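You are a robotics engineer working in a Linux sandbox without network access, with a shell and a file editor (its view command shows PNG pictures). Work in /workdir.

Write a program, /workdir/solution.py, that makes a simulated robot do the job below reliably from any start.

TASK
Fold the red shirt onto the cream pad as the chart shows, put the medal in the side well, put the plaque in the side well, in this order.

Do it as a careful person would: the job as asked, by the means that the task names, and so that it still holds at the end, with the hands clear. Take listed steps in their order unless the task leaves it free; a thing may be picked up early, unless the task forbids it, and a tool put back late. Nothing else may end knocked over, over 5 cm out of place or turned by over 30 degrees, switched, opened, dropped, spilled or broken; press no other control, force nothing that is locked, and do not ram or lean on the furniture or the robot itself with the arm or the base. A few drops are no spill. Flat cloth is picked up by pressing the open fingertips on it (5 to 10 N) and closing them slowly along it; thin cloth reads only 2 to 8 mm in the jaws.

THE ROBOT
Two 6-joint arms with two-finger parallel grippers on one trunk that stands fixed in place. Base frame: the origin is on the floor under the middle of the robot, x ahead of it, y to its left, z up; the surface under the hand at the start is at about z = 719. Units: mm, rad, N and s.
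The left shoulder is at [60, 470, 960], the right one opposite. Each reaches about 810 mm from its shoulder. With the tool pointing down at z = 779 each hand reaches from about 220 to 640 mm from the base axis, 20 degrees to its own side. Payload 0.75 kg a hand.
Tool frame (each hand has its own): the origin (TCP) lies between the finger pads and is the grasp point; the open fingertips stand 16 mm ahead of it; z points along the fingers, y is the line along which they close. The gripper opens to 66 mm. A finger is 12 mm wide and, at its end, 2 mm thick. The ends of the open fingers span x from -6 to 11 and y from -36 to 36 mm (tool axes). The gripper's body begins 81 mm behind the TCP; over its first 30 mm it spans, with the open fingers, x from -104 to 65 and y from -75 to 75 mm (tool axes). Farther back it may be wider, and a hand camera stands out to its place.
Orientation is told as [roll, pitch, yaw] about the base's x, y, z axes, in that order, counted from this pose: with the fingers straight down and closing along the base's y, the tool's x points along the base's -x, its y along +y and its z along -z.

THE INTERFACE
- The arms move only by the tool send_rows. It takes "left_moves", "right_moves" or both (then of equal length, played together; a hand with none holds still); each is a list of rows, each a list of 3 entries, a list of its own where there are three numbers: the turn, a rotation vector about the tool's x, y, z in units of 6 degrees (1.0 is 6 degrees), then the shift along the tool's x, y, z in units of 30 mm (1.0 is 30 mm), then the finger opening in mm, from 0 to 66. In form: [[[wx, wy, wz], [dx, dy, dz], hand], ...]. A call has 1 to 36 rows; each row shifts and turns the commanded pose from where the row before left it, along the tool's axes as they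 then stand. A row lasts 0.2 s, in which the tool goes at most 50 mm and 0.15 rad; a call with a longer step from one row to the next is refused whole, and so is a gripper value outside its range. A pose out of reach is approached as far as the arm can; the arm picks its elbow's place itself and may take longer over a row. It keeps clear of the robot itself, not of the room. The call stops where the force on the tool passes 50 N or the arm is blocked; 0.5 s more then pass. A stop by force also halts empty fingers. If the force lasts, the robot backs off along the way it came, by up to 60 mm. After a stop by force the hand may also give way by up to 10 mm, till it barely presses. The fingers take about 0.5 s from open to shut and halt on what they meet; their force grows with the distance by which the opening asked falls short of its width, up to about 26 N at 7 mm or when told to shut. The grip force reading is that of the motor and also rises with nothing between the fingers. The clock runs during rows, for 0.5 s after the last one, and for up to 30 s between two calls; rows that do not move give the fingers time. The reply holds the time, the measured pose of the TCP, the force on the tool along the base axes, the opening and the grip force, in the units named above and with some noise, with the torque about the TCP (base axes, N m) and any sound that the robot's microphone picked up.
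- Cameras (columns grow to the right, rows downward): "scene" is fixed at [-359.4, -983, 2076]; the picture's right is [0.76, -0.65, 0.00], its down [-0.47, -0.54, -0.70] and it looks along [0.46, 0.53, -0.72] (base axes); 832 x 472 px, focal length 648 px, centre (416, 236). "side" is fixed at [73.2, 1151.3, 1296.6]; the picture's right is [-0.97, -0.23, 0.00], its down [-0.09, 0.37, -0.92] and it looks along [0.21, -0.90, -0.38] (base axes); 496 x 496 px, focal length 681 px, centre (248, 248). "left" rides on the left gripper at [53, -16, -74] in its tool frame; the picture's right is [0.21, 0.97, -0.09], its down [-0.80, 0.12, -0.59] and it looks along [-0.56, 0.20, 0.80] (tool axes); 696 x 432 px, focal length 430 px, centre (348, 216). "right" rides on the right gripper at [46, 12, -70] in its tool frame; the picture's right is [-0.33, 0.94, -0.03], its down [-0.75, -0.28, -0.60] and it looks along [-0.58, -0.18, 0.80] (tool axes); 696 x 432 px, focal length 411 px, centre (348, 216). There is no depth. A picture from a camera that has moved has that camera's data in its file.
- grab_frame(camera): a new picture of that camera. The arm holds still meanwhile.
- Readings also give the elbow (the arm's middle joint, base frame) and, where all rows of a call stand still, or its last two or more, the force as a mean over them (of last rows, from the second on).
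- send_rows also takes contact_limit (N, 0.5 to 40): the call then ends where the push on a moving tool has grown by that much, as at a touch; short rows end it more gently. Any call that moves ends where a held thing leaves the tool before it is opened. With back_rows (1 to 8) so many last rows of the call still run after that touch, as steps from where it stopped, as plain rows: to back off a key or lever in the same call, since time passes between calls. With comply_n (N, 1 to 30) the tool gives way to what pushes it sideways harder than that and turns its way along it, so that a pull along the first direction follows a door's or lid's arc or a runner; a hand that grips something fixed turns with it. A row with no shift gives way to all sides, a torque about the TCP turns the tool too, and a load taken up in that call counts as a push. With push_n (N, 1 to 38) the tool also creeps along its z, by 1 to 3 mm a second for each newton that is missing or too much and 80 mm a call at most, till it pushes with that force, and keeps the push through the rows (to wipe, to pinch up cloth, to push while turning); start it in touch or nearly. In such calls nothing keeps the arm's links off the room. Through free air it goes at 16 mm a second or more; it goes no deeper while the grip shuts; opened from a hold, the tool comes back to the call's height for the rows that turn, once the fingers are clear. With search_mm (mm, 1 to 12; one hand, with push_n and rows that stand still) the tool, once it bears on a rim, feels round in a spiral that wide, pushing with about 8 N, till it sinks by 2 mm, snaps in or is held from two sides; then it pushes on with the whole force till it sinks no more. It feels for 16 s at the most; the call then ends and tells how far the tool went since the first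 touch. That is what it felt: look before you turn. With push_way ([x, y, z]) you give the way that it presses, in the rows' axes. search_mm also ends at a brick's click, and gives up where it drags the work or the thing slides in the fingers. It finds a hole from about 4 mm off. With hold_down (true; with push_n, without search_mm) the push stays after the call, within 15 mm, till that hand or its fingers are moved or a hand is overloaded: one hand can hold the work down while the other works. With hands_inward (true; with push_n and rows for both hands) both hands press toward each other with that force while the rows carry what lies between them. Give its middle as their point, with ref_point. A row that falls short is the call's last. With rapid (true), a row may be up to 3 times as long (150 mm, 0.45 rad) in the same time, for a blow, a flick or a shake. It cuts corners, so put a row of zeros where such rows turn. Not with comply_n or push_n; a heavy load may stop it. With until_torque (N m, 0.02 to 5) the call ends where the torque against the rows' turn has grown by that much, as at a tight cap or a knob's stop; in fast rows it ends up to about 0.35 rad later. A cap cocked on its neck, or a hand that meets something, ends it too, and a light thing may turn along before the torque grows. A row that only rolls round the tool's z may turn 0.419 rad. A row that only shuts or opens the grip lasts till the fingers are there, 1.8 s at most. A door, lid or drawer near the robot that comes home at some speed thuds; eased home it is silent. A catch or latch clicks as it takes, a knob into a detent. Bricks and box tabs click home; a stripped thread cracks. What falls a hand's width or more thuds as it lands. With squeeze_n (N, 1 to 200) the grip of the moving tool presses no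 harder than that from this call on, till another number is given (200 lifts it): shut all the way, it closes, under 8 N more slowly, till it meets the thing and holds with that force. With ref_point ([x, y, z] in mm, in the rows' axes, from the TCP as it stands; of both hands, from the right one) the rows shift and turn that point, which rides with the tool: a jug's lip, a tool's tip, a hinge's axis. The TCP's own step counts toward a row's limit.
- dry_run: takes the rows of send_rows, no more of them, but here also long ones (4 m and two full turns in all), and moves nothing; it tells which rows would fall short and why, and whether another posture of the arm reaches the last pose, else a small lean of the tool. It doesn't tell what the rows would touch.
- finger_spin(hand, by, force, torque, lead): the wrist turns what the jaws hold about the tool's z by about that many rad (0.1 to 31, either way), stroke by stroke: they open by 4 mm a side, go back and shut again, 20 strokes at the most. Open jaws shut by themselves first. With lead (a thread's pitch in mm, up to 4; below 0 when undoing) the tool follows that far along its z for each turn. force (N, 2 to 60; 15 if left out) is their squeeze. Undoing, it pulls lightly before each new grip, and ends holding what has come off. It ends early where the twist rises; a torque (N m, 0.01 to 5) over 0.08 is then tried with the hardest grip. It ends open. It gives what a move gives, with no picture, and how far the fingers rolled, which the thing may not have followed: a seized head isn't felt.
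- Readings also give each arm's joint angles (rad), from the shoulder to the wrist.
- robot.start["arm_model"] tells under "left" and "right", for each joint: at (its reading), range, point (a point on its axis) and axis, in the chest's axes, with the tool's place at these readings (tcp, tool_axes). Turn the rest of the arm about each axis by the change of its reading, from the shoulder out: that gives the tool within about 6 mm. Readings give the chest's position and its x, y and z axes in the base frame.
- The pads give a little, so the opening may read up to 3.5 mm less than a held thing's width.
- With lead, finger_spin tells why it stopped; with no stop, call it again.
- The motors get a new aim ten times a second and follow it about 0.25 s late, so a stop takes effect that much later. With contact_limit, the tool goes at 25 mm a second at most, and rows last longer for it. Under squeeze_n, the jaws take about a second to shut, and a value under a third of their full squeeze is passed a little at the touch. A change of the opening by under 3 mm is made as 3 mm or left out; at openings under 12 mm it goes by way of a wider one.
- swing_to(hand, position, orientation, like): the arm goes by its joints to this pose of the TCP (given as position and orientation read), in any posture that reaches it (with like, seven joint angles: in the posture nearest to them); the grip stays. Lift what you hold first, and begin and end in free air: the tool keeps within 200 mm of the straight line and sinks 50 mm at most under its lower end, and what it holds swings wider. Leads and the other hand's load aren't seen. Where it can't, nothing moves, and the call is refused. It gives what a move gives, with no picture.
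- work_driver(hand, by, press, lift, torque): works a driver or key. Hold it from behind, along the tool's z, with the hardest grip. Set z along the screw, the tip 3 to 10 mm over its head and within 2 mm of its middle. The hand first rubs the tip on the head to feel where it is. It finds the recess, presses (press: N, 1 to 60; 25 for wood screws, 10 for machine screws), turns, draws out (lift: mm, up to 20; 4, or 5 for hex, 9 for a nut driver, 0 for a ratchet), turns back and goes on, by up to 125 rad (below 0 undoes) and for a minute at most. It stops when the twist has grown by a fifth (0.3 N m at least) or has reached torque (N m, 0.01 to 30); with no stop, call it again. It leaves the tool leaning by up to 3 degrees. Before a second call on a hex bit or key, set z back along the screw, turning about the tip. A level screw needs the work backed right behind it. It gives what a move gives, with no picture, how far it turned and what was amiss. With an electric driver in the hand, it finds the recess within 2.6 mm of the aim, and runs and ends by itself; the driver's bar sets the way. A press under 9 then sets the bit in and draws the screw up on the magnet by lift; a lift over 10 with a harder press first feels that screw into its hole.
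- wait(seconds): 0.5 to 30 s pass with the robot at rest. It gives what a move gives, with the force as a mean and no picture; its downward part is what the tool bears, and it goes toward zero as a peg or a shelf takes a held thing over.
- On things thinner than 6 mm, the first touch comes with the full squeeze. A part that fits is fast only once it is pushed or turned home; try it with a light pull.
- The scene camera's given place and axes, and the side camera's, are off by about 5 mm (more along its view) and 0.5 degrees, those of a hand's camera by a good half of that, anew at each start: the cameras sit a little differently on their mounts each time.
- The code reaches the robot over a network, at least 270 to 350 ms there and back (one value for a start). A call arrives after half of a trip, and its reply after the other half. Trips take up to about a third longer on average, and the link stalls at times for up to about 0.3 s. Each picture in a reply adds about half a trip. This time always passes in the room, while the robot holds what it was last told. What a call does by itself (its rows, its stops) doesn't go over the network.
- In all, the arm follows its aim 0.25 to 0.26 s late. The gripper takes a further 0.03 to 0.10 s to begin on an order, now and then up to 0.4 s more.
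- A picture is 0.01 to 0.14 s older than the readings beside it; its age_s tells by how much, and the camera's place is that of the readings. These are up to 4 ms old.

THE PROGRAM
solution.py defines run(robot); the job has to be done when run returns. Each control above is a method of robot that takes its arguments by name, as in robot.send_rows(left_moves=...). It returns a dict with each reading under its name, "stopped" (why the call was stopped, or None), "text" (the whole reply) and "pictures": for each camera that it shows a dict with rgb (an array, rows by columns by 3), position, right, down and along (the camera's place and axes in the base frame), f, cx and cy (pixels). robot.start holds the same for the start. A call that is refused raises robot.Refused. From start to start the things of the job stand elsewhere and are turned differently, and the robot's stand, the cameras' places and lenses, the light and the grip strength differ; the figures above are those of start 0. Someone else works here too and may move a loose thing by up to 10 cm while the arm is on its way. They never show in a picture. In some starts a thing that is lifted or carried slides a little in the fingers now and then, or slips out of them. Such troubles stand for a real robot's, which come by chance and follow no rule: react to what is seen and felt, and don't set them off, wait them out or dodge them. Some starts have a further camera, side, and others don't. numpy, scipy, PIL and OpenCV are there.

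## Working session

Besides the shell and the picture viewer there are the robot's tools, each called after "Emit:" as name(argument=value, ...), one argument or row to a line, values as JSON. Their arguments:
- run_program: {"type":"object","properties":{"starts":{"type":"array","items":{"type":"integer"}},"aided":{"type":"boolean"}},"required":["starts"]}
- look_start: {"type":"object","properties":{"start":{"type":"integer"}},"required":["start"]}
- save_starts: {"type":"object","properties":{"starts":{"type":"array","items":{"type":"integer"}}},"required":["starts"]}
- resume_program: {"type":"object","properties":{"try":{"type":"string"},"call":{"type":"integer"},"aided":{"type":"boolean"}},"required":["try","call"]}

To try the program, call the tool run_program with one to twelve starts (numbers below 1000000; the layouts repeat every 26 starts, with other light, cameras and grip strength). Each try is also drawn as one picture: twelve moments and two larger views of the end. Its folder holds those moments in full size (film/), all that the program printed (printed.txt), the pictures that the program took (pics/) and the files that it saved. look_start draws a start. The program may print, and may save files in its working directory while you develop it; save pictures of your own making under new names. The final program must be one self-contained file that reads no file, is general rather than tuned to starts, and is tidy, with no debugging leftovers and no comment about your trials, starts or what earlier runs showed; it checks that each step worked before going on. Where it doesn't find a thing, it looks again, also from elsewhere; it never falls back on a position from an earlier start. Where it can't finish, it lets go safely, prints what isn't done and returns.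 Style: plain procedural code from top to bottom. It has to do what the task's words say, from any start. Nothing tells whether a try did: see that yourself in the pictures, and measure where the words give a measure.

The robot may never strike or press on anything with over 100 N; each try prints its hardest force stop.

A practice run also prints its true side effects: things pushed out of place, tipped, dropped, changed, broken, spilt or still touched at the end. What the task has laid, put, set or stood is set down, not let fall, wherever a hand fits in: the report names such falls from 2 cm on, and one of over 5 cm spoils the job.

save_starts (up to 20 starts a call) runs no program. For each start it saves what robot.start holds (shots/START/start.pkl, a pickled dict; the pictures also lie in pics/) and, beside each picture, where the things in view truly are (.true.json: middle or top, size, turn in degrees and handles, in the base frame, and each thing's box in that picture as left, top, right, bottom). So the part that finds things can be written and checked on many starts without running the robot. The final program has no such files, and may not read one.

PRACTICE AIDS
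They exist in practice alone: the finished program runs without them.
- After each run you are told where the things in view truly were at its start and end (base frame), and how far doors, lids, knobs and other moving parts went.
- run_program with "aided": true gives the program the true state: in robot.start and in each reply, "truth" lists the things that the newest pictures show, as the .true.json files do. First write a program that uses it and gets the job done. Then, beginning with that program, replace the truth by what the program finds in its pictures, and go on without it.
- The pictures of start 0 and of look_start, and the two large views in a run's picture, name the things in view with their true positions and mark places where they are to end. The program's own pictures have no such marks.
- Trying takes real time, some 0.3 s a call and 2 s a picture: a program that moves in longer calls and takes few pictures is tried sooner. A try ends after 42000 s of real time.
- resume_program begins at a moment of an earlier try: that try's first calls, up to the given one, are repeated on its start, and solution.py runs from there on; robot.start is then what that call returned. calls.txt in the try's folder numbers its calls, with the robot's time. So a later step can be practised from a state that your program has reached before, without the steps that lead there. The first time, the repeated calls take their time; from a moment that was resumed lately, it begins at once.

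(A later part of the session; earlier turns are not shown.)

```bash
cd /workdir && cat src/g_pack.py tmp/main.py dev/hooks.py dev/build.sh dev/e.sh dev/l.py dev/n.py dev/p.py dev/h.py dev/ed.py
```

```text
def see_folded(frame, height=14.0):
    """Map, frame and size of the folded shirt."""
    cloth = see_cloth(frame[:2], frame[2], height)
    return cloth, *fit_rectangle(cloth, frame[2])


def plan_half_fold(strip, size):
    """The nearest frame for the strip that is on the table, clear of the box, and in both hands' reach."""
    options, half = [], size[0] / 2
    ends = np.array([[half - 45, 0], [45 - half, 0]])
    for frame in itertools.product(np.arange(360, 620, 10), np.arange(-140, 140, 10), np.arange(0.5, 1.4, 0.06)):
        frame = np.array(frame)
        corners = out_of(frame, rectangle(-1, 1, -1, 1) * size / 2)
        press, left, right_end = out_of(frame, [ends[0], [20 - half, 72], [215 - half, -78]])
        faults = [*(-5 - into(WORLD['table'], corners)[:, 0]), *(corners[:, 1] + 15 - box_edge(corners[:, 0])), 305 - left[0],
                  (reach('left', press) - 665) / 2, (reach('left', left) - 635) / 2, (reach('right', right_end) - 640) / 2]
        sliding = np.sum((into(frame, out_of(strip, ends)) - ends) ** 2)
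        options.append((np.sum(np.maximum(faults, 0) ** 2) + sliding / 400, frame))
    return min(options, key=lambda option: option[0])[1]


def turn_strip(strip):
    """Press two fingertips on the strip and slide it round till its collar is near the robot."""
    cloth, strip, size = see_folded(strip)
    goal = plan_half_fold(strip, size)
    say('turn', strip, size, goal, into(strip, truth_corners()).round().tolist())  #DEV

    def both(share, heights):
        frame = strip + (goal - strip) * share
        out = size[0] / 2 - 48 + 9 * share ** 0.4
        return {hand: at(hand, out_of(frame, [out * SIDE[hand], 0]), heights[hand], frame[2] - QUARTER) for hand in HANDS}

    swing(both(0, dict.fromkeys(HANDS, 100)))
    pressed = touch_down(both(0, dict.fromkeys(HANDS, 2)), 3.0)
    move(*[both(share, {hand: pressed[hand][0][2] - WORLD['z'] for hand in HANDS}) for share in np.linspace(0, 1, 10) ** 1.3])
    move({hand: raised(aim(hand), 90) for hand in HANDS})
    return goal


def fold_in_half(strip):
    """Take the strip by its shoulders and lay the collar on the hem, which brings the chest on top."""
    cloth, strip, size = see_folded(strip, 10.0)
    say('half', strip, size, into(strip, truth_corners()).round().tolist())  #DEV
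    apart = max(size[1] / 2 - 22, 69)
    leans = {'left': 0.44, 'right': 0.0}
    grips = {hand: edge_grip(hand, cloth, out_of(strip, [28 - size[0] / 2, apart * SIDE[hand]]),
                             strip[2] - QUARTER, 33.0, 13.0, 0.3, leans[hand]) for hand in HANDS}
    pinch(grips, cloth)
    start = into(strip, [aim(hand)[0] for hand in HANDS])[:, 0].mean()

    def both(x, height, opening=0.0):
        return {hand: at(hand, out_of(strip, [x, (apart + 4) * SIDE[hand]]), height, strip[2] - QUARTER, opening, 0.15 + leans[hand])
                for hand in HANDS}

    hem = next(x for x in np.arange(size[0] / 2 - 70, -300, -5)
               if max(reach(hand, out_of(strip, [x, apart * SIDE[hand]])) for hand in HANDS) < 645)
    hem = max(hem, start + 185)
    back = start + hem - size[0] / 2
    move(both(start, 70), both(back + 108, 150), both(back + 166, 185), both(back + 256, 185))
    check_hold(HANDS)
    STATE['robot'].grab_frame(camera='scene'); photograph('left'); photograph('right')  #DEV
    say('hem', hem, 'start', start, into(strip, truth_corners()).round().tolist())  #DEV
    trim(HANDS)
    move(both(hem - 110, 165), both(hem - 65, 125), both(hem - 30, 75), both(hem - 14, 45), both(hem, 22))
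    check_hold(HANDS)
    move(both(hem, 22, 22.0), both(hem + 10, 22, 22.0), both(hem + 35, 24, 22.0), both(hem + 35, 100, 22.0))
    return np.r_[out_of(strip, [hem - 108, 0]), strip[2]]


def bring_to_box(packet):
    """Slide the folded shirt to the side of the box, with the left end of its fold leading."""
    pad = WORLD['pad']
    for _ in range(3):
        cloth, packet, size = see_folded(packet, 18.0)
        say('square', packet, size, into(packet, truth_corners()).round().tolist())  #DEV
        if packet[2] < pad[2] + 0.15:
            break
        goal = out_of(pad, [np.clip(into(pad, packet)[0], 0, 50), min(into(pad, packet)[1], -355)])
        turn = max(pad[2] - 0.4 - packet[2], -1.5)
        shove('left' if packet[1] + goal[1] > 0 else 'right', packet[:2], goal, -turn / 2, turn, 8.0)
        packet = np.r_[goal, packet[2] + 0.7 * turn]
    return packet


def tow_onto_pad(packet):
    """Take the folded shirt by the left end of its fold and draw it over the well, in a curve that leaves it square."""
    see_box()
    pad = WORLD['pad']
    cloth, packet, size = see_folded(packet, 18.0)
    say('packet', packet, size, into(packet, truth_corners()).round().tolist())  #DEV
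    swing({'right': rest('right')})
    corner = outmost(TOP[cloth], packet[2] + 2.36)
    pinch({'left': edge_grip('left', cloth, corner + turned([20, -20], packet[2]), packet[2] + QUARTER, 42.0, 12.0, 0.4, 0.0)}, cloth)
    held, yaw = into(packet, aim('left')[0]), wrap(yaw_of(aim('left')) - packet[2])
    start = into(pad, aim('left')[0])
    way = [(start, 55, packet[2] - pad[2]), ((75, -150), 60, -0.6), ((75, 10), 60, -0.8),
           ((75 - 35, held[1] - 7), 60, -0.65), (held + [25, 0], 50, -0.1), (held, PAD_TOP + 12, 0.0)]
    way = [{'left': at('left', out_of(pad, xy), height, yaw + pad[2] + turn, 0.0, 0.0)} for xy, height, turn in way]
    move(*way, step=20)
    check_hold(['left'])
    let_go(['left'])


def centre_on_pad():
    pad = WORLD['pad']
    cloth, packet, size = see_folded(pad, PAD_TOP + 16)
    say('onpad', into(pad, packet), np.degrees(packet[2] - pad[2]), size, into(pad, truth_corners()).round().tolist())  #DEV


def V(key):
    k = LAYOUT()
    return {'open': 'pluck' if k in (1, 8, 12) else 'wipe', 'from': 96 if k in (0, 3, 10, 20, 24) else 115, 'press': 4.0 if k in (0, 5, 7, 10, 24) else 2.0}[key]
def attempt(step, *arguments):
    for _ in range(2):
        try:
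            return step(*arguments)
        except Moved:
            say('MOVED')
    return step(*arguments)


def run(robot):
    begin(robot); survey(); park_blocks(); say('variant', LAYOUT(), V('open'), V('from'), V('press'))
    attempt(take_sleeves)
    frame = lay_by_sleeves()
    for step in [open_collar, fold_near_sleeve, lay_and_fold_near_side, fold_far_side, turn_strip, fold_in_half, bring_to_box, tow_onto_pad]:
        frame = attempt(step, frame)
    centre_on_pad()


# ======== development hooks
import pickle, time, traceback, sys
np.set_printoptions(precision=2, suppress=True, linewidth=220)
OUT = open('out.txt', 'w'); DEV = dict(n=0, t0=time.time(), shots=[], truth={})
def say(*a): print(*a, file=OUT, flush=True)
def stage(): return '/'.join(f.name for f in traceback.extract_stack() if f.name in globals() and f.name not in ('run', 'attempt', 'run0', 'stage', 'follow', 'photograph', 'photograph0'))
class Spy:
    def __init__(s, robot): s.r = robot; s.start = robot.start; s.Refused = robot.Refused; s.note(robot.start)
    def note(s, r):
        for t in r.get('truth', []): DEV['truth'][t['name']] = t
    def send_rows(s, **kw):
        try: r = s.r.send_rows(**kw)
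        except s.Refused as e: say('REFUSED', e); raise
        DEV['n'] += 1; s.note(r); return r
    def grab_frame(s, **kw):
        r = s.r.grab_frame(**kw); DEV['n'] += 1; s.note(r); return r
def extra(r): return {k: v for k, v in r.items() if k not in ('truth', 'text', 'pictures', 't', 'stopped', 'arm_model') and not k.startswith(('left_', 'right_', 'chest')) and 'allow' not in k}
def shirt_truth():
    t = DEV['truth'].get('red shirt')
    return '' if not t else 'S ' + str(np.array(t['own_corners'] + [t['neck']]).astype(int).tolist()).replace(' ', '') + ' top %d' % t['top_z']
def truth_corners():
    t = DEV['truth'].get('red shirt')
    return np.array(t['own_corners'] + [t['neck']])[:, :2] if t else np.zeros((5, 2))
MEDALS = [(260,-348),(426,-229),(433,-235),(348,-421),(336,-367),(268,-232),(609,-136),(244,-200),(324,-254),(394,-269),(409,-233),(304,-270),(425,-251),(380,-294),(281,-328),(306,-320),(363,-279),(444,-271),(453,-220),(324,-362),(351,-366),(275,-448),(222,-353),(405,-309),(389,-242),(331,-306)]
def LAYOUT():
    if 'layout' not in WORLD:
        t = [t for t in STATE['robot'].start.get('truth', []) if t['name'] == 'medal']
        WORLD['layout'] = int(np.linalg.norm(np.array(MEDALS) - t[0]['centre'][:2], axis=1).argmin()) if t else -1
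    return WORLD['layout']
def resume(robot, run, n):
    L = pickle.load(open(f'/workdir/runs/{run}/log.pkl', 'rb')); s = [s for s in L['shots'] if s['n'] == n][0]
    STATE.update(robot=robot, readings=robot.start); WORLD.update(s['world']); DEV['n'] = n; DEV['truth'].update(s['truth'])
    for h in HANDS: ARM[h] = dict(s['arm'][h], clear=L['arm'][h]['clear'])
    if 'left_position' not in robot.start: move({h: aim(h) for h in HANDS})
follow0 = follow
def follow(paths, **kw):
    try: follow0(paths, **kw)
    finally:
        r = STATE['readings']
        say('#%d t%.0f r%d' % (DEV['n'], r['t'], time.time() - DEV['t0']), stage(), *['| %s %s e%s F%s w%.1f' % (h[0], (true_pose(h)[0] - WORLD['z'] * UP).round().astype(int), (true_pose(h)[0] - aim(h)[0]).round().astype(int), np.round(r[h + '_force']).astype(int), width(h)) for h in paths], str(extra(r) or '')[:200])
photograph0 = photograph
def photograph(hand):
    shot = photograph0(hand)
    DEV['shots'].append(dict(shot, rgb=cv2.imencode('.png', shot['rgb'])[1], stage=stage(), n=DEV['n'], truth=dict(DEV['truth']), world=dict(WORLD), arm={h: {k: v for k, v in ARM[h].items() if k != 'clear'} for h in HANDS}))
    say('#%d shot %d' % (DEV['n'], len(DEV['shots']) - 1), hand, stage(), shirt_truth() if 'survey' not in stage() else '')
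    return shot
run0 = run
def run(robot):
    try: run0(Spy(robot))
    except Exception: say(traceback.format_exc()); print('crashed')
    finally: pickle.dump(dict(shots=DEV['shots'], arm=ARM, world=WORLD, truth=DEV['truth']), open('log.pkl', 'wb'))
cd /workdir; cat $(ls src/*.py | grep -v z_run) ${1:-src/z_run.py} dev/hooks.py > solution.py; python3 -m py_compile solution.py && python3 -m pyflakes solution.py 2>/dev/null; wc -l solution.py
# e.sh run [regex]: key lines and the end of crashed logs
for d in $(ls -d /workdir/runs/$1* | sort -t t -k3 -n); do echo "== ${d##*/} $(grep -o ' r[0-9]* ' $d/out.txt | tail -1)"; [ -n "$2" ] && grep -E "^($2)" $d/out.txt | sed 's/\.0\b//g; s/, /,/g; s/  */ /g' | cut -c1-200; grep -q Traceback $d/out.txt && (grep -B2 -m1 Traceback $d/out.txt | head -2 | cut -c1-260; grep -v '^$' $d/out.txt | tail -1 | cut -c1-200); done; true
# l.py runs stage-regex [step] [cols]: see_cloth groups in the frame of the first lay
exec(open('/workdir/dev/load.py').read())
import re
ims=[]; a_=sys.argv; S=float(a_[3]) if len(a_)>3 else 1.4
for r in runs(a_[1]):
    L=load(r); t=open(r+'/out.txt').read(); m=re.search(r'^lay1 \[[^\]]*\] \[([^\]]*)\]',t,re.M)
    if not m: continue
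    fr=np.array(m.group(1).split(),float); Gs=[]; last=None
    for s in L['shots']:
        if 'see_cloth' in s['stage']:
            if last is None or last['stage']!=s['stage'] or s['n']-last['n']>4: Gs.append([])
            Gs[-1].append(s); last=s
        else: last=None
    for g in [g for g in Gs if re.search(a_[2],g[0]['stage'])]:
        T=g[0]['truth'].get('red shirt'); WORLD.update(g[-1]['world']); G=grid((-130,-490),(370,50),S); pl=out_of(fr,G); a=0; w=1e-6
        for sh in g:
            k=from_above(sh,ARM[sh['hand']]['clear'].astype(np.float32),pl,8)[...,None]; a=a+k*from_above(sh,(sh['rgb']/ARM[sh['hand']]['cast']).astype(np.float32),pl,8); w=w+k
        im=(255*np.clip(a/w/200,0,1)**.8).astype(np.uint8)
        px=lambda p: tuple(int(v) for v in ((np.array(p)-G[0,0])/S)[::-1])
        for x in (-100,0,100,200):
            for y in (0,-100,-200,-300): cv2.drawMarker(im,px((x,y)),(0,255,255),0,5)
        if T:
            P=np.array(T['own_corners']+[T['neck']])
            if '-p' in a_: print(r[-12:],fr,into(fr,P).round().astype(int).tolist(),'Nz %d top %d'%(P[4,2]-WORLD['z'],T['top_z']-WORLD['z']))
            for p in into(fr,P): cv2.circle(im,px(p),2,(0,255,0),-1)
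        ims.append(label(im[::-1,::-1].copy(),'%d #%d %s'%(L['start'],g[-1]['n'],g[0]['stage'][:10])))
montage(ims,int(a_[4]) if len(a_)>4 else 5)
# n.py runs [size]: state after the near fold, in the planned strip frame
exec(open('/workdir/dev/load.py').read())
import re
ims=[]; S=float(sys.argv[2]) if len(sys.argv)>2 else 1.3
for r in runs(sys.argv[1]):
    L=load(r); t=open(r+'/out.txt').read(); m=re.search(r'^strip \[([^\]]*)\]',t,re.M)
    g=[s for s in L['shots'] if 'fold_far_side/see_cloth' in s['stage']]
    if not m or not g: continue
    fr=np.array(m.group(1).split(),float); T=g[0]['truth']['red shirt']; P=np.array(T['own_corners']+[T['neck']])
    v=re.search(r'^variant (.*)',t,re.M)
    print(r[-12:],v and v.group(1),fr,into(fr,P).round().astype(int).tolist())
    WORLD.update(g[-1]['world']); G=grid((-50,-470),(380,40),S); pl=out_of(fr,G); a=0; w=1e-6
    for sh in g:
        k=from_above(sh,ARM[sh['hand']]['clear'].astype(np.float32),pl,8)[...,None]; a=a+k*from_above(sh,(sh['rgb']/ARM[sh['hand']]['cast']).astype(np.float32),pl,8); w=w+k
    im=(255*np.clip(a/w/200,0,1)**.8).astype(np.uint8)
    px=lambda p: tuple(int(v) for v in ((np.array(p)-G[0,0])/S)[::-1])
    for x in (0,85,170): cv2.line(im,px((x,0)),px((x,-422)),(0,255,255),1)
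    for p in into(fr,P): cv2.circle(im,px(p),2,(0,255,0),-1)
    ims.append(label(im[::-1,::-1].copy(),r.split('/')[-1]+' '+(v.group(1)[:22] if v else '')))
montage(ims,int(sys.argv[3]) if len(sys.argv)>3 else 5)
# p.py runs stage-regex cols size: packet views in the fitted frame with the 220x180 target
exec(open('/workdir/dev/load.py').read())
import re
a=sys.argv; ims=[]; S=int(a[4])
for r in runs(a[1]):
    L=load(r); G=[]; last=None
    for s in L['shots']:
        if 'see_cloth' in s['stage']:
            if last is None or last['stage']!=s['stage'] or s['n']-last['n']>4: G.append([])
            G[-1].append(s); last=s
        else: last=None
    G=[g for g in G if re.search(a[2],g[0]['stage'])]
    for g in eval('G['+(a[5] if len(a)>5 else ':')+']'):
        WORLD.update(g[-1]['world']); P=TOP[cloth_map(g,10)[0]]
        if not len(P): continue
        c=(P.min(0)+P.max(0))/2; on=into(WORLD['pad'],c)[1]>-150; h=32 if on else 14
        cl=cloth_map(g,h)[0]; fr,size=fit_rectangle(cl,WORLD['pad'][2]+(0 if on else .5))
        if on: fr=WORLD['pad']
        m=Map(g[:1],c-165,c+165-.01,330/S,h).poly(out_of(fr,rectangle(-110,110,-90,90)))
        ims.append(m.lab('%d #%d %s %dx%d'%(L['start'],g[-1]['n'],g[0]['stage'].split('/')[0][:6],*size)))
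montage(ims,int(a[3])); print(len(ims))
# h.py runs stage-regex cols size : cropped mosaics (auto scale) of the see_cloth groups whose stage matches
exec(open('/workdir/dev/load.py').read())
import re
a=sys.argv; ims=[]; S=int(a[4])
for r in runs(a[1]):
    L=load(r); G=[]; last=None
    for s in L['shots']:
        if 'see_cloth' in s['stage']:
            if last is None or last['stage']!=s['stage'] or s['n']-last['n']>4: G.append([])
            G[-1].append(s); last=s
        else: last=None
    G=[g for g in G if re.search(a[2],g[0]['stage'])]
    for g in eval('G['+(a[5] if len(a)>5 else ':')+']'):
        t=g[-1]['truth'].get('red shirt'); WORLD.update(g[-1]['world']); P=TOP[cloth_map(g,10)[0]]
        if not len(P): continue
        c=(P.min(0)+P.max(0))/2; half=max(np.ptp(P,axis=0).max()/2+15,160); h=35 if into(WORLD['pad'],c)[1]>-150 else 8
        m=Map(g,c-half,c+half-.01,2*half/S,h).poly(out_of(WORLD['pad'],PAD))
        if t: m.dots(t['own_corners']+[t['neck']])
        ims.append(m.lab('%d #%d %s'%(L['start'],g[-1]['n'],g[0]['stage'].split('/')[0][:12])))
montage(ims,int(a[3])); print(len(ims))
class Ed:
    def __init__(s,name): s.p='/workdir/src/'+name+'.py' if '/' not in name else '/workdir/'+name; s.s=open(s.p).read()
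    def __enter__(s): return s
    def __exit__(s,e,*a):
        if e is None: open(s.p,'w').write(s.s.rstrip('\n')+'\n')
    def rep(s,a,b):
        assert a in s.s,a; s.s=s.s.replace(a,b)
    def span(s,name):
        i=s.s.index('\ndef '+name+'(')+1; j=s.s.find('\n\n\n',i); return i,(j if j>0 else len(s.s))
    def fn(s,name,text):
        i,j=s.span(name); s.s=s.s[:i]+text.strip('\n')+s.s[j:] if text else s.s[:i]+s.s[j+3:]
    def after(s,name,text):
        i,j=s.span(name); s.s=s.s[:j].rstrip('\n')+'\n\n\n'+text.strip('\n')+s.s[j:]
    def cut(s,a,b,text):
        i=s.s.index(a); j=s.s.index(b,i); s.s=s.s[:i]+text+s.s[j:]
```

```bash
cd /workdir && python3 dev/l.py 046 'open_col|fold_near_sl|lay_and' 2.0 6 && cp tmp/m.png tmp/m0.png && python3 dev/n.py 046 1.6 4 && cp tmp/m.png tmp/m1.png
```

```text
s/046_start0 0 wipe 96 4.0 [287.7 125.1   0. ] [[54, -10], [251, -11], [331, -352], [122, -304], [79, -396]]
s/046_start3 3 wipe 96 2.0 [274.   37.6   0.1] [[60, -7], [250, -29], [326, -363], [148, -290], [98, -357]]
s/046_start5 5 wipe 115 4.0 [299.9 127.7  -0. ] [[30, -1], [253, -25], [325, -359], [118, -297], [77, -425]]
s/046_start7 7 wipe 115 4.0 [346.9 186.5  -0.1] [[50, -5], [249, 1], [343, -325], [119, -304], [97, -414]]
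s/046_start8 8 pluck 115 2.0 [297. 113.   0.] [[80, 26], [263, -9], [335, -336], [-27, -190], [121, -372]]
/046_start10 10 wipe 96 4.0 [341.9 150.6  -0. ] [[53, -25], [251, 14], [349, -317], [113, -292], [107, -397]]
/046_start12 12 pluck 115 2.0 [289.9 120.5   0. ] [[67, 25], [233, -24], [316, -327], [89, -250], [148, -303]]
/046_start17 17 wipe 115 2.0 [343.1 125.9   0.1] [[59, -3], [266, 2], [340, -332], [139, -298], [91, -410]]
/046_start20 20 wipe 96 2.0 [329.  138.7  -0.1] [[60, -36], [252, -70], [294, -396], [137, -305], [65, -310]]
/046_start22 22 wipe 115 2.0 [275.1  45.5   0.1] [[-14, -18], [248, -43], [325, -384], [143, -318], [81, -408]]
/046_start24 24 wipe 96 4.0 [354.6 143.6  -0.1] [[54, -18], [259, -32], [337, -365], [111, -313], [86, -377]]
```

View /workdir/tmp/m0.png

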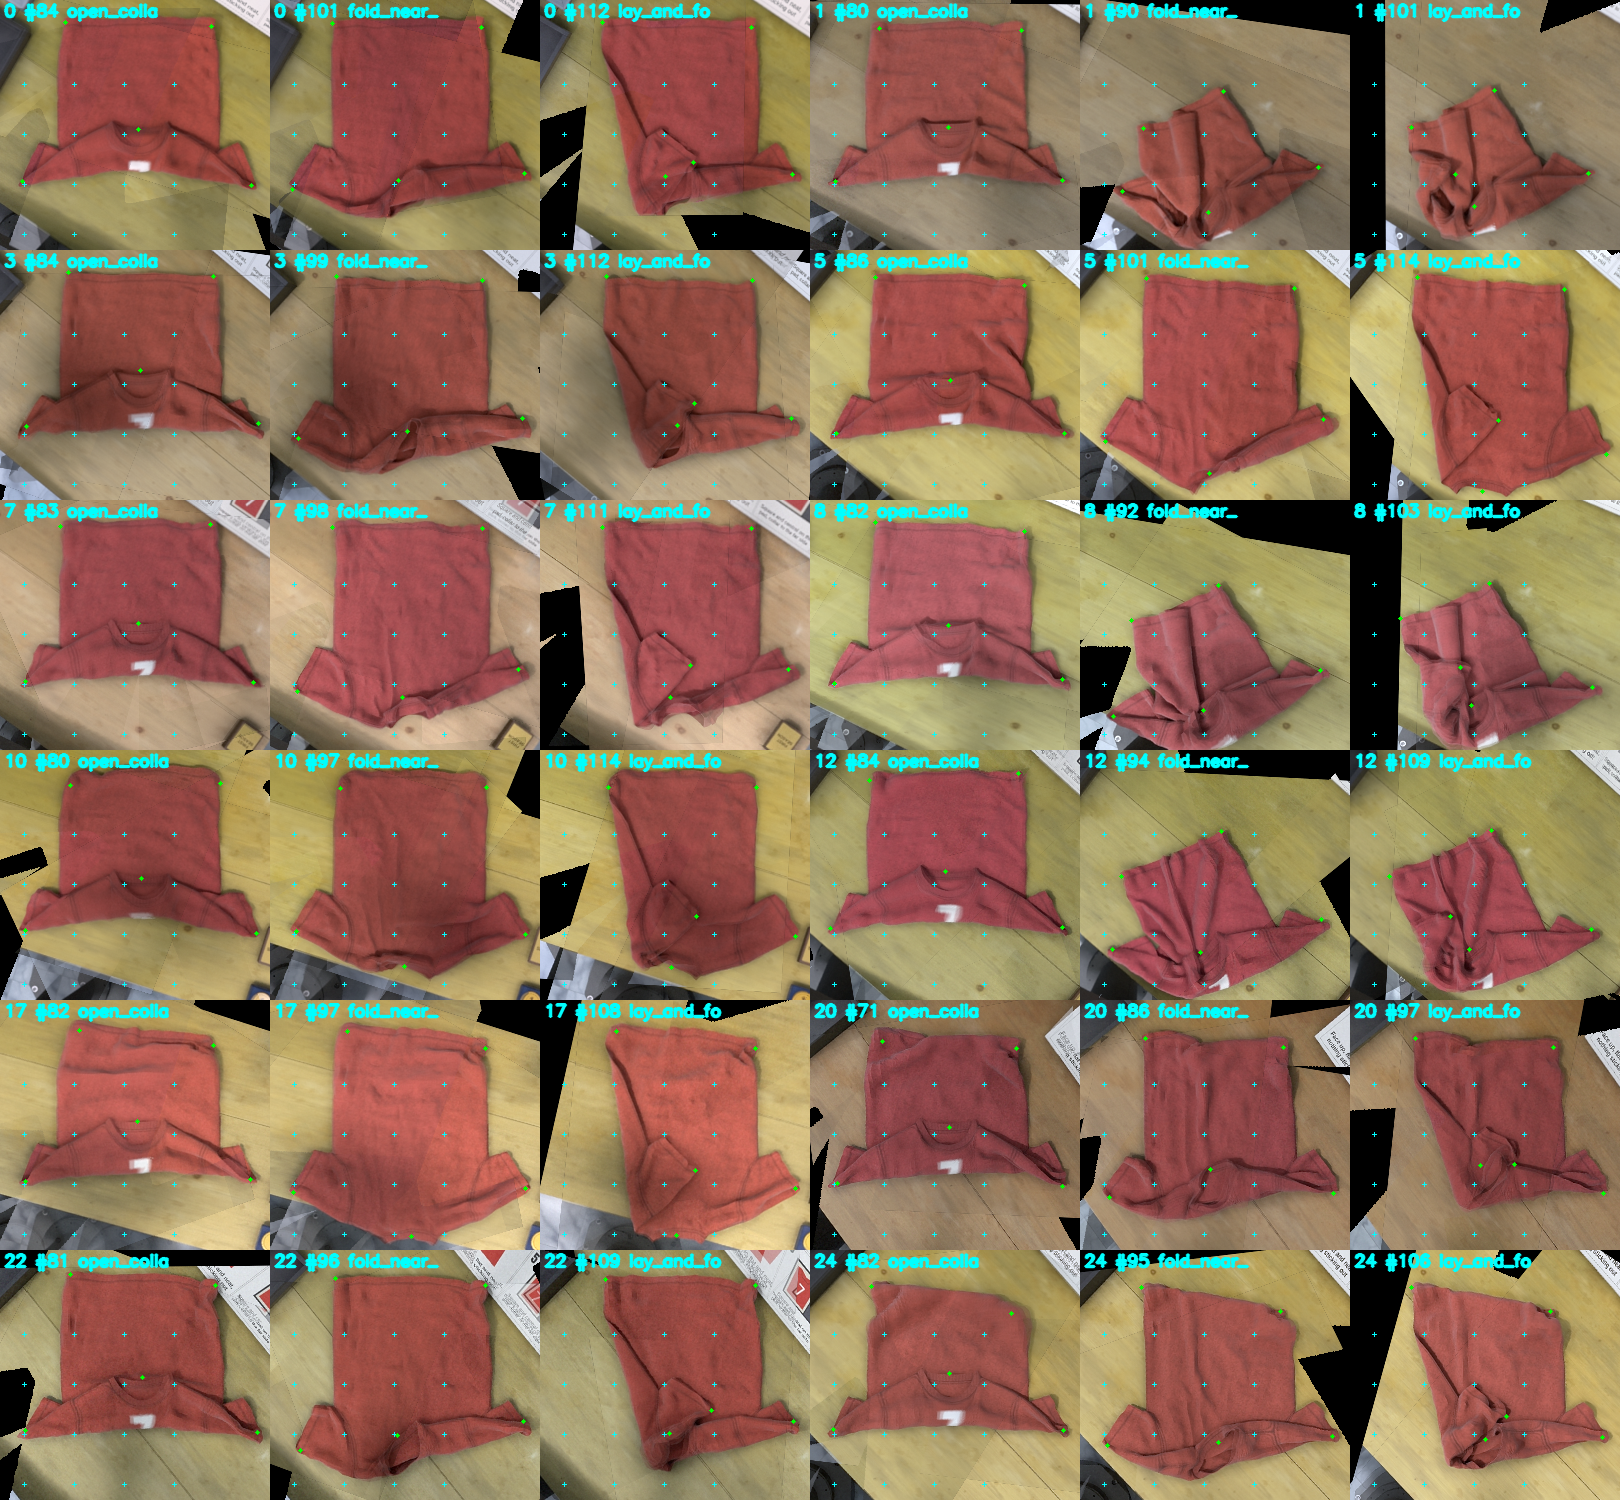

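View /workdir/tmp/m1.png

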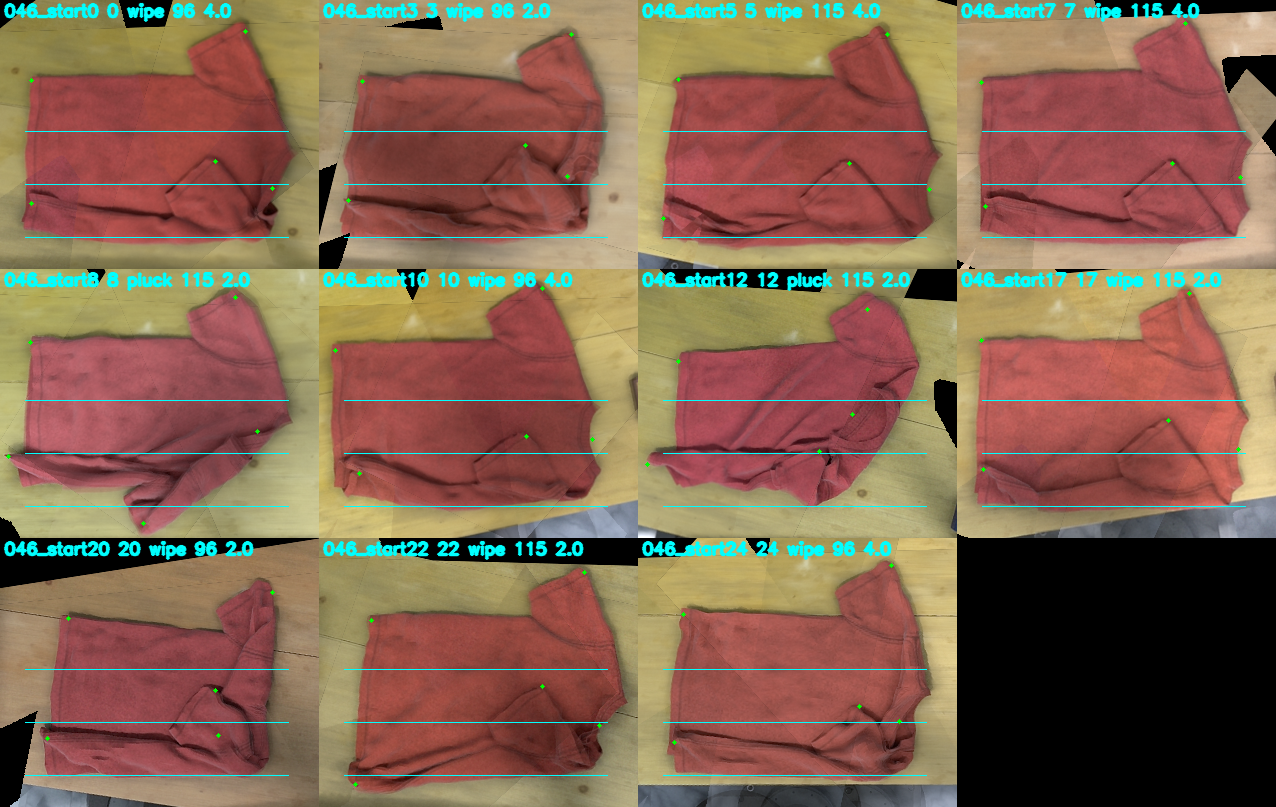

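```bash
cd /workdir && python3 dev/h.py '046_start0,046_start5,046_start7,046_start10,046_start17,046_start22' 'turn_strip|fold_in|bring|tow|centre' 6 270; cat dev/load.py
```

```text
37
import glob, pickle, sys, time, json
for f in sorted(glob.glob('/workdir/src/*.py')): exec(compile(open(f).read(), f, 'exec'))
np.set_printoptions(precision=1, suppress=True, linewidth=200)
def load(run):
    L = pickle.load(open(run + '/log.pkl', 'rb'))
    for s in L['shots']: s['rgb'] = cv2.imdecode(s['rgb'], 1)
    ARM.clear(); ARM.update(L['arm']); WORLD.clear(); WORLD.update(L['world']); L['start'] = int(run.split('start')[-1])
    return L
def runs(pat): return sorted(sum([glob.glob(f'/workdir/runs/{p}' + ('' if 'start' in p else '_*')) for p in pat.split(',')], []), key=lambda r: (r.split('_start')[0], int(r.split('start')[-1])))
def label(im, t): cv2.putText(im, str(t), (4, 16), 0, 0.55, (0, 255, 255), 2, cv2.LINE_AA); return im
def montage(ims, c, name='/workdir/tmp/m.png'):
    ims = list(ims)
    while len(ims) % c: ims.append(0 * ims[0])
    cv2.imwrite(name, np.vstack([np.hstack(ims[i:i + c]) for i in range(0, len(ims), c)])[:, :, ::-1])
def loadcal(r):
    L=load(r); A,W=pickle.load(open(r+'/cal.pkl','rb')); ARM.update(A); WORLD.update(W); return L
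class Map:
    def __init__(s,shots,lo,hi,step,height=0):
        s.P=grid(lo,hi,step); s.hi=s.P[-1,-1]; s.step=step; a=0; w=1e-6
        for sh in shots:
            k=from_above(sh,ARM[sh['hand']]['clear'].astype(np.float32),s.P,height)[...,None]
            a=a+k*from_above(sh,(sh['rgb']/ARM[sh['hand']]['cast']).astype(np.float32),s.P,height); w=w+k
        s.im=(255*np.clip(a/w/200,0,1)**.8).astype(np.uint8)[::-1,::-1].copy()
    def px(s,p): return np.round((s.hi-np.asarray(p,float)[...,:2])/s.step)[...,::-1].astype(np.int32)
    def poly(s,p,c=(0,255,255),closed=True): cv2.polylines(s.im,[s.px(p).reshape(-1,1,2).copy()],closed,c,1,cv2.LINE_AA); return s
    def dots(s,ps,c=(0,255,0),r=2):
        for p in s.px(np.atleast_2d(ps)): cv2.circle(s.im,tuple(int(v) for v in p),r,c,-1)
        return s
    def lab(s,t): return label(s.im,t)
```

View /workdir/tmp/m.png

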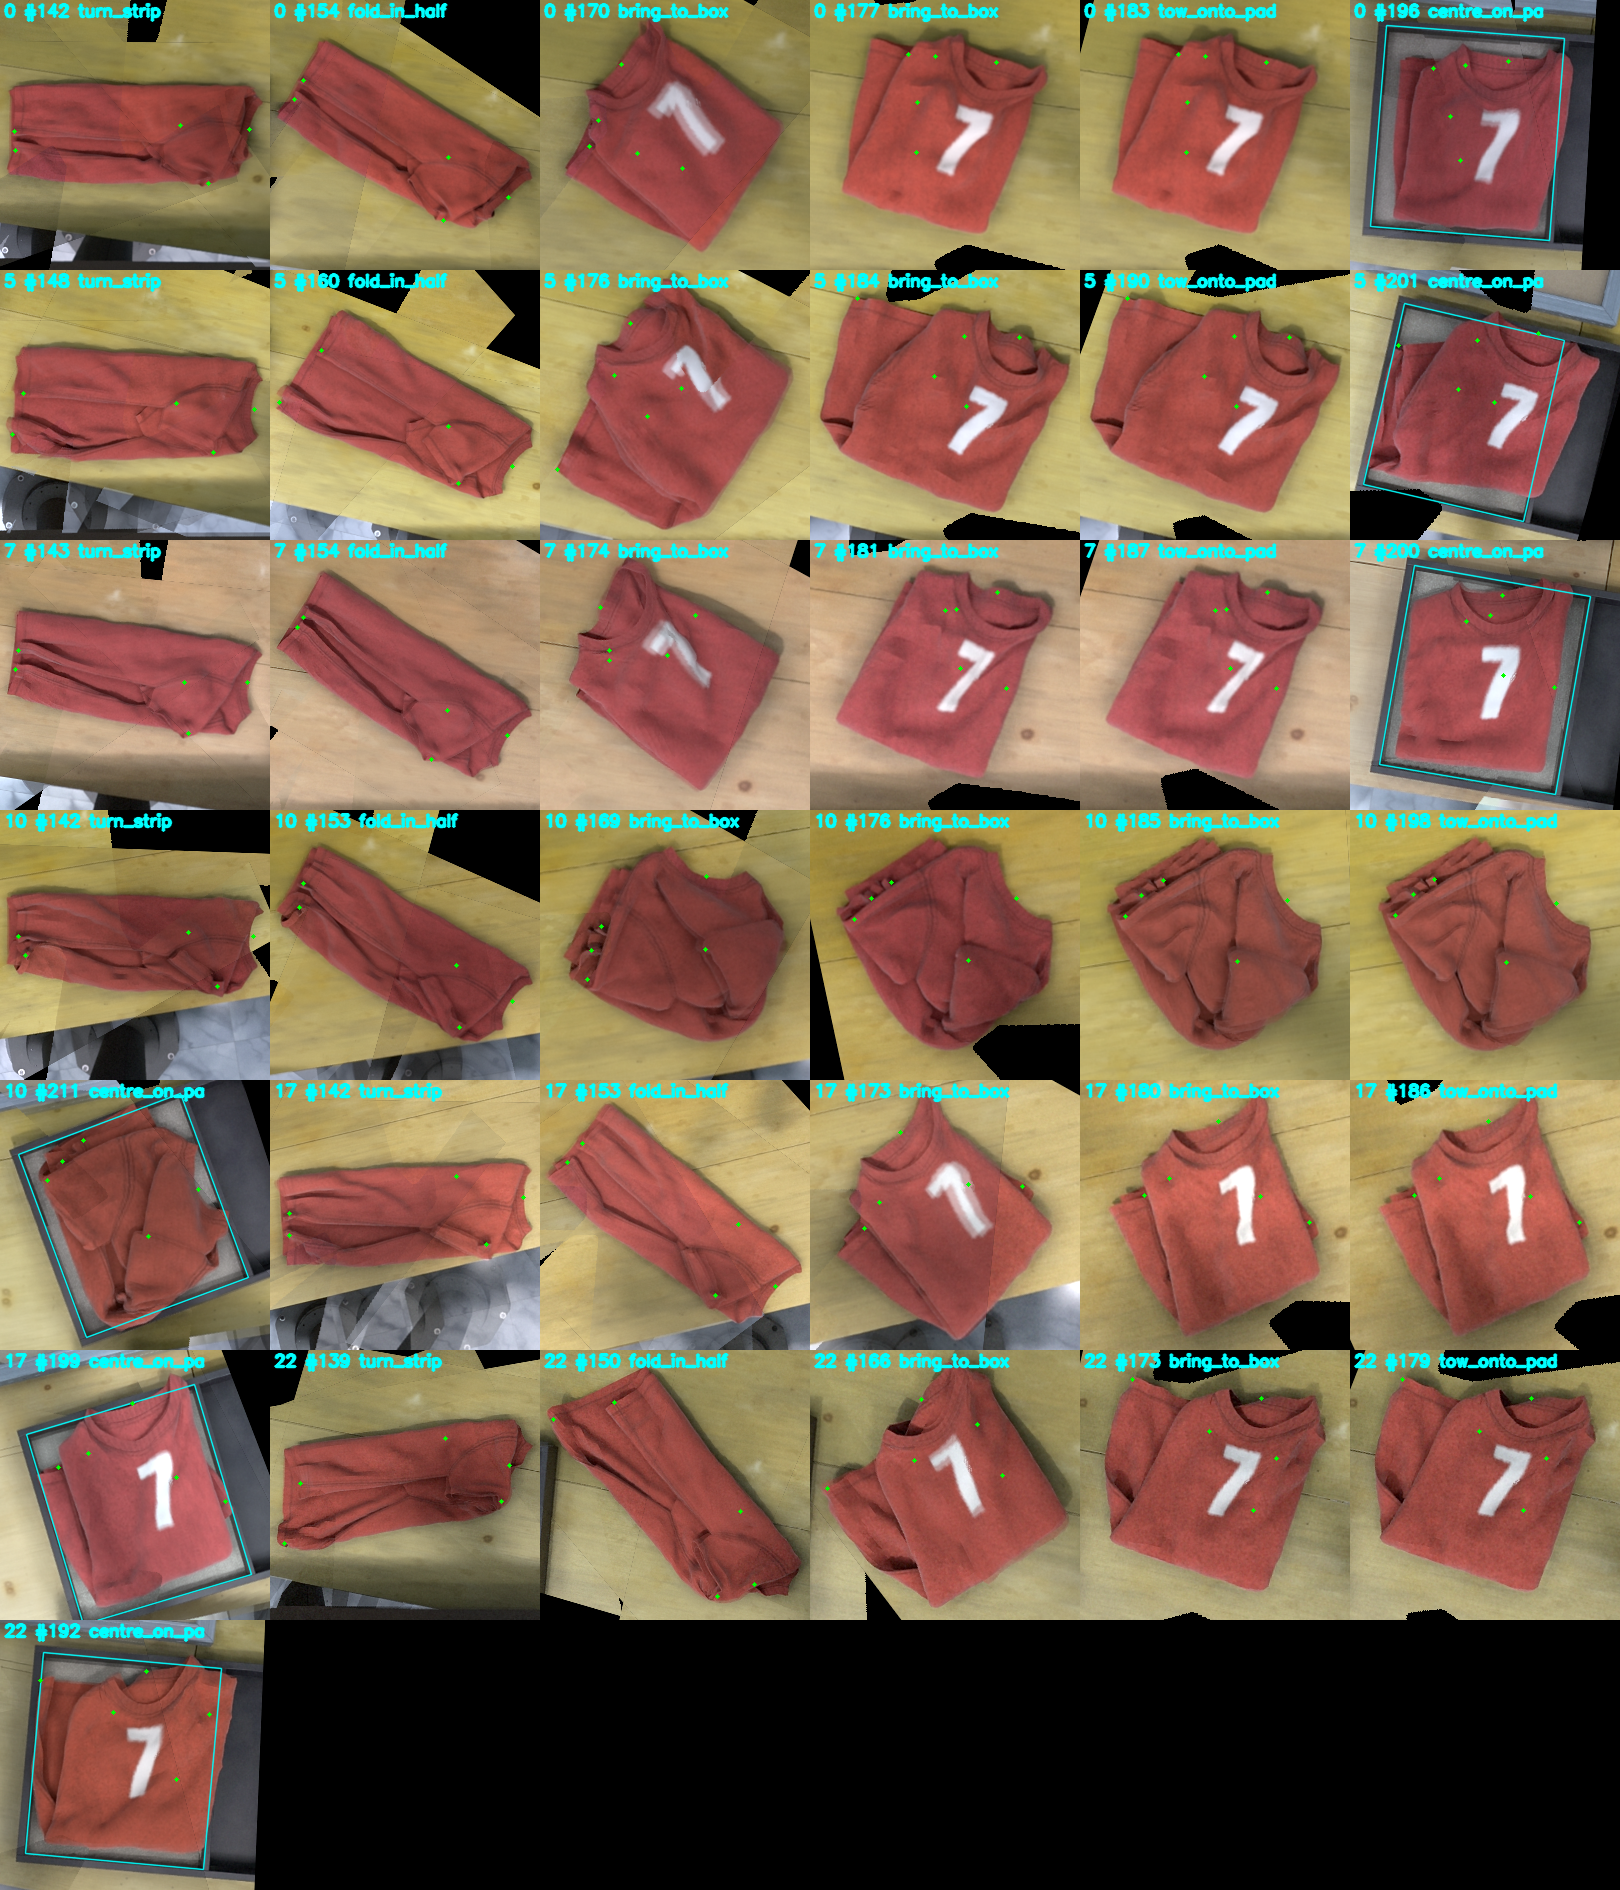

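```bash
cd /workdir && for s in 0 5 7 10 17 22; do echo "== $s"; grep -E '^(half|hem|square)|fold_in_half/move|fold_in_half/pinch \|' runs/046_start$s/out.txt | head -8 | sed 's/\.0\b//g; s/, /,/g; s/  */ /g' | cut -c1-210; done; grep -o ' r[0-9]* ' runs/046_start7/out.txt | tail -1; cat dev/s.py
```

```text
== 0
half [460.73 -4.33 1.03] [415.21 165.93] [[195,35],[200,-2],[-137,83],[-88,-16],[-214,-11]]
#160 t285 r1562 fold_in_half/pinch | l [ 315 -125 6] e[ 4 -7 6] F[0 5 3] w2.4 | r [ 415 -223 3] e[4 3 7] F[-2 0 11] w3.5 
#161 t288 r1611 fold_in_half/move | l [334 -86 186] e[ 5 -5 1] F[ 3 -4 0] w2.4 | r [ 454 -156 185] e[-1 0 0] F[-3 -1 -1] w3.1 
hem 12.606357537474821 start -194.820955515852 [[29,74],[36,39],[-104,30],[-95,59],[-144,-27]]
#165 t292 r1656 fold_in_half/move | l [402 42 28] e[-2 -2 6] F[-1 0 1] w2.4 | r [530 -28 26] e[1 3 4] F[-6 -5 1] w3.1 
#166 t299 r1805 fold_in_half/move | l [421 75 102] e[-2 1 2] F[ 2 -3 -2] w22.4 | r [549 0 98] e[ 1 1 -2] F[ 0 0 -1] w22 
square [417.09 -38.91 0.99] [202.93 192.4 ] [[80,59],[87,27],[-27,19],[27,35],[101,-43]]
square [422.58 -39.36 -0.32] [204.57 188.57] [[75,61],[82,29],[-32,15],[25,33],[98,-42]]
== 5
half [461.34 -3. 1.03] [424.3 188.19] [[212,107],[197,-15],[-147,65],[-78,-16],[-217,-14]]
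#166 t308 r1964 fold_in_half/pinch | l [ 313 -123 4] e[ 3 -4 5] F[-1 3 2] w2.6 | r [ 422 -222 4] e[6 3 6] F[-1 1 8] w2.7 
#167 t311 r2034 fold_in_half/move | l [322 -84 184] e[-2 0 -1] F[ 2 -6 -1] w2.3 | r [ 454 -160 185] e[0 2 0] F[-2 -3 0] w2.6 
hem 12.149163277260868 start -195.56354038904533 [[27,163],[24,29],[-113,-10],[-114,15],[-166,-21]]
#171 t315 r2106 fold_in_half/move | l [400 46 24] e[-2 -1 2] F[-2 2 2] w2.3 | r [534 -31 28] e[1 0 6] F[-1 -1 2] w2.6 
#172 t318 r2145 fold_in_half/move | l [420 77 99] e[-1 0 -1] F[ 2 -3 -1] w22.4 | r [549 -2 97] e[-2 0 -3] F[ 0 -1 -1] w21.6 
square [399.84 -34.01 0.99] [199.61 251.28] [[80,130],[84,-4],[7,-35],[23,16],[103,-68]]
square [409.29 -32.91 -0.41] [201.51 246.34] [[73,134],[83,-1],[7,-36],[25,13],[107,-62]]
== 7
half [472.06 -0.15 0.99] [426.67 168.83] [[202,24],[203,4],[-122,89],[-99,1],[-210,-19]]
#160 t289 r1835 fold_in_half/pinch | l [ 313 -130 7] e[ 4 -6 8] F[-2 6 3] w2.2 | r [ 420 -216 3] e[6 3 6] F[-2 -2 11] w0 
#164 t295 r1961 fold_in_half/pinch | r [ 421 -215 3] e[7 4 8] F[-2 0 9] w3.8 
#165 t298 r2041 fold_in_half/move | l [326 -94 186] e[ 1 -2 1] F[ 2 -5 -2] w2.2 | r [ 443 -172 184] e[-4 1 -1] F[-2 -2 -1] w3.8 
hem 3.3348825661418573 start -204.12221868416077 [[6,37],[11,22],[-117,-71],[-147,-8],[-167,-21]]
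#169 t302 r2120 fold_in_half/move | l [412 40 26] e[-1 -2 4] F[-2 2 1] w2.2 | r [536 -33 27] e[1 4 5] F[-5 -4 2] w3.8 
#170 t309 r2249 fold_in_half/move | l [430 68 102] e[-2 -4 2] F[ 2 -3 -1] w22.1 | r [558 -6 99] e[ 4 2 -1] F[ 1 0 -1] w21.8 
square [432.14 -48.45 1. ] [213.15 172.31] [[68,25],[75,14],[11,-76],[13,-18],[111,-22]]
== 10
half [462.07 -16.25 1.03] [411.22 156.79] [[176,28],[190,-9],[-156,63],[-98,-24],[-209,-20]]
#159 t295 r1797 fold_in_half/pinch | l [ 322 -134 12] e[ 4 -4 7] F[0 1 2] w1.8 | r [ 423 -225 3] e[8 6 7] F[-2 0 12] w2.4 
#160 t298 r1875 fold_in_half/move | l [338 -83 184] e[ 0 -2 -1] F[ 3 -4 0] w1.8 | r [ 464 -157 184] e[ 1 -1 -1] F[-3 -2 -1] w2.1 
hem 20.612377563773038 start -190.46993899625986 [[38,51],[47,20],[-124,74],[-133,-17],[-143,-96]]
#164 t302 r1963 fold_in_half/move | l [407 41 21] e[-3 2 -1] F[-2 1 2] w1.8 | r [538 -31 27] e[3 5 5] F[-6 -4 2] w2.1 
#165 t305 r2015 fold_in_half/move | l [426 70 100] e[-2 1 0] F[ 3 -2 -2] w21.6 | r [556 -1 99] e[ 2 5 -1] F[ 1 0 -2] w22.2 
square [446.24 -50.6 1.13] [221.3 178.73] [[91,46],[93,16],[81,79],[-31,-12],[5,-91]]
square [553.07 4.41 0.58] [216.33 187.69] [[93,48],[96,17],[83,78],[-32,-9],[-1,-97]]
== 17
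half [519.65 -12.79 0.89] [427.24 163.88] [[203,41],[205,-2],[-139,58],[-94,-62],[-211,-19]]
#159 t283 r1691 fold_in_half/pinch | l [ 348 -122 6] e[ 5 -3 6] F[-2 6 1] w0 | r [ 442 -224 3] e[5 3 7] F[-2 0 12] w0 
#163 t293 r1891 fold_in_half/pinch | l [ 347 -125 4] e[ 4 -6 7] F[ 1 -1 2] w2.3 | r [ 443 -223 3] e[7 4 8] F[-1 0 12] w2.3 
#164 t296 r1970 fold_in_half/move | l [ 349 -110 182] e[-1 -3 -3] F[ 3 -5 -1] w2.2 | r [ 462 -199 183] e[-1 0 -2] F[-3 -1 0] w2.2 
hem -16.377796204008746 start -206.5286875700918 [[-27,85],[-24,47],[-179,-70],[-189,-38],[-202,-31]]
#168 t300 r2041 fold_in_half/move | l [451 19 25] e[-2 -1 3] F[1 0 1] w2.2 | r [569 -71 26] e[3 1 4] F[-2 -2 1] w2.2 
#169 t303 r2089 fold_in_half/move | l [473 48 101] e[-2 0 1] F[ 0 0 -1] w22.1 | r [590 -43 99] e[ 2 1 -1] F[-1 1 -1] w22.1 
square [438.4 -70.24 0.9 ] [213.47 199.21] [[70,57],[75,22],[-48,-101],[4,-63],[107,-61]]
== 22
half [484.22 -82.74 0.68] [407.87 166.24] [[214,84],[174,-11],[-175,58],[-92,-59],[-197,-2]]
#156 t290 r1822 fold_in_half/pinch | l [ 322 -136 7] e[ 4 -5 6] F[-1 2 3] w4.1 | r [ 369 -272 3] e[6 3 6] F[ 0 -2 14] w3.4 
#157 t293 r1894 fold_in_half/move | l [388 -70 185] e[ 2 -2 0] F[ 2 -5 -1] w2.3 | r [ 479 -181 185] e[1 0 0] F[-3 -2 0] w3.2 
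hem 68.93711541594041 start -187.95561756495516 [[99,148],[58,50],[-13,-95],[-59,-22],[-77,-9]]
#161 t297 r1969 fold_in_half/move | l [491 16 26] e[-1 -2 4] F[-2 1 1] w2.3 | r [585 -92 27] e[2 4 5] F[-2 -1 2] w3.2 
#162 t304 r2127 fold_in_half/move | l [518 40 101] e[-1 0 1] F[-1 0 -2] w22.3 | r [614 -73 101] e[3 1 1] F[ 5 4 -1] w22.3 
square [458.7 -45.53 0.59] [204.69 220.3 ] [[89,112],[59,8],[53,-78],[-14,-70],[114,-40]]
square [460.75 -45.95 -0.3 ] [202.32 221.09] [[90,115],[59,11],[52,-75],[-16,-67],[114,-37]]
 r2666 
# s.py runs stage-substring slice cols scale : raw shots
exec(open('/workdir/dev/load.py').read())
import re
a=sys.argv; ims=[]
for r in runs(a[1]):
    L=load(r); S=[s for s in L['shots'] if re.search(a[2],s['stage'])]
    for s in eval('S['+a[3]+']'): ims.append(label(cv2.resize((255*(s['rgb']/255)**.75).astype(np.uint8),None,fx=float(a[5]),fy=float(a[5]),interpolation=cv2.INTER_AREA),'%d #%d %s'%(L['start'],s['n'],s['hand'])))
montage(ims,int(a[4])); print(len(ims))
```

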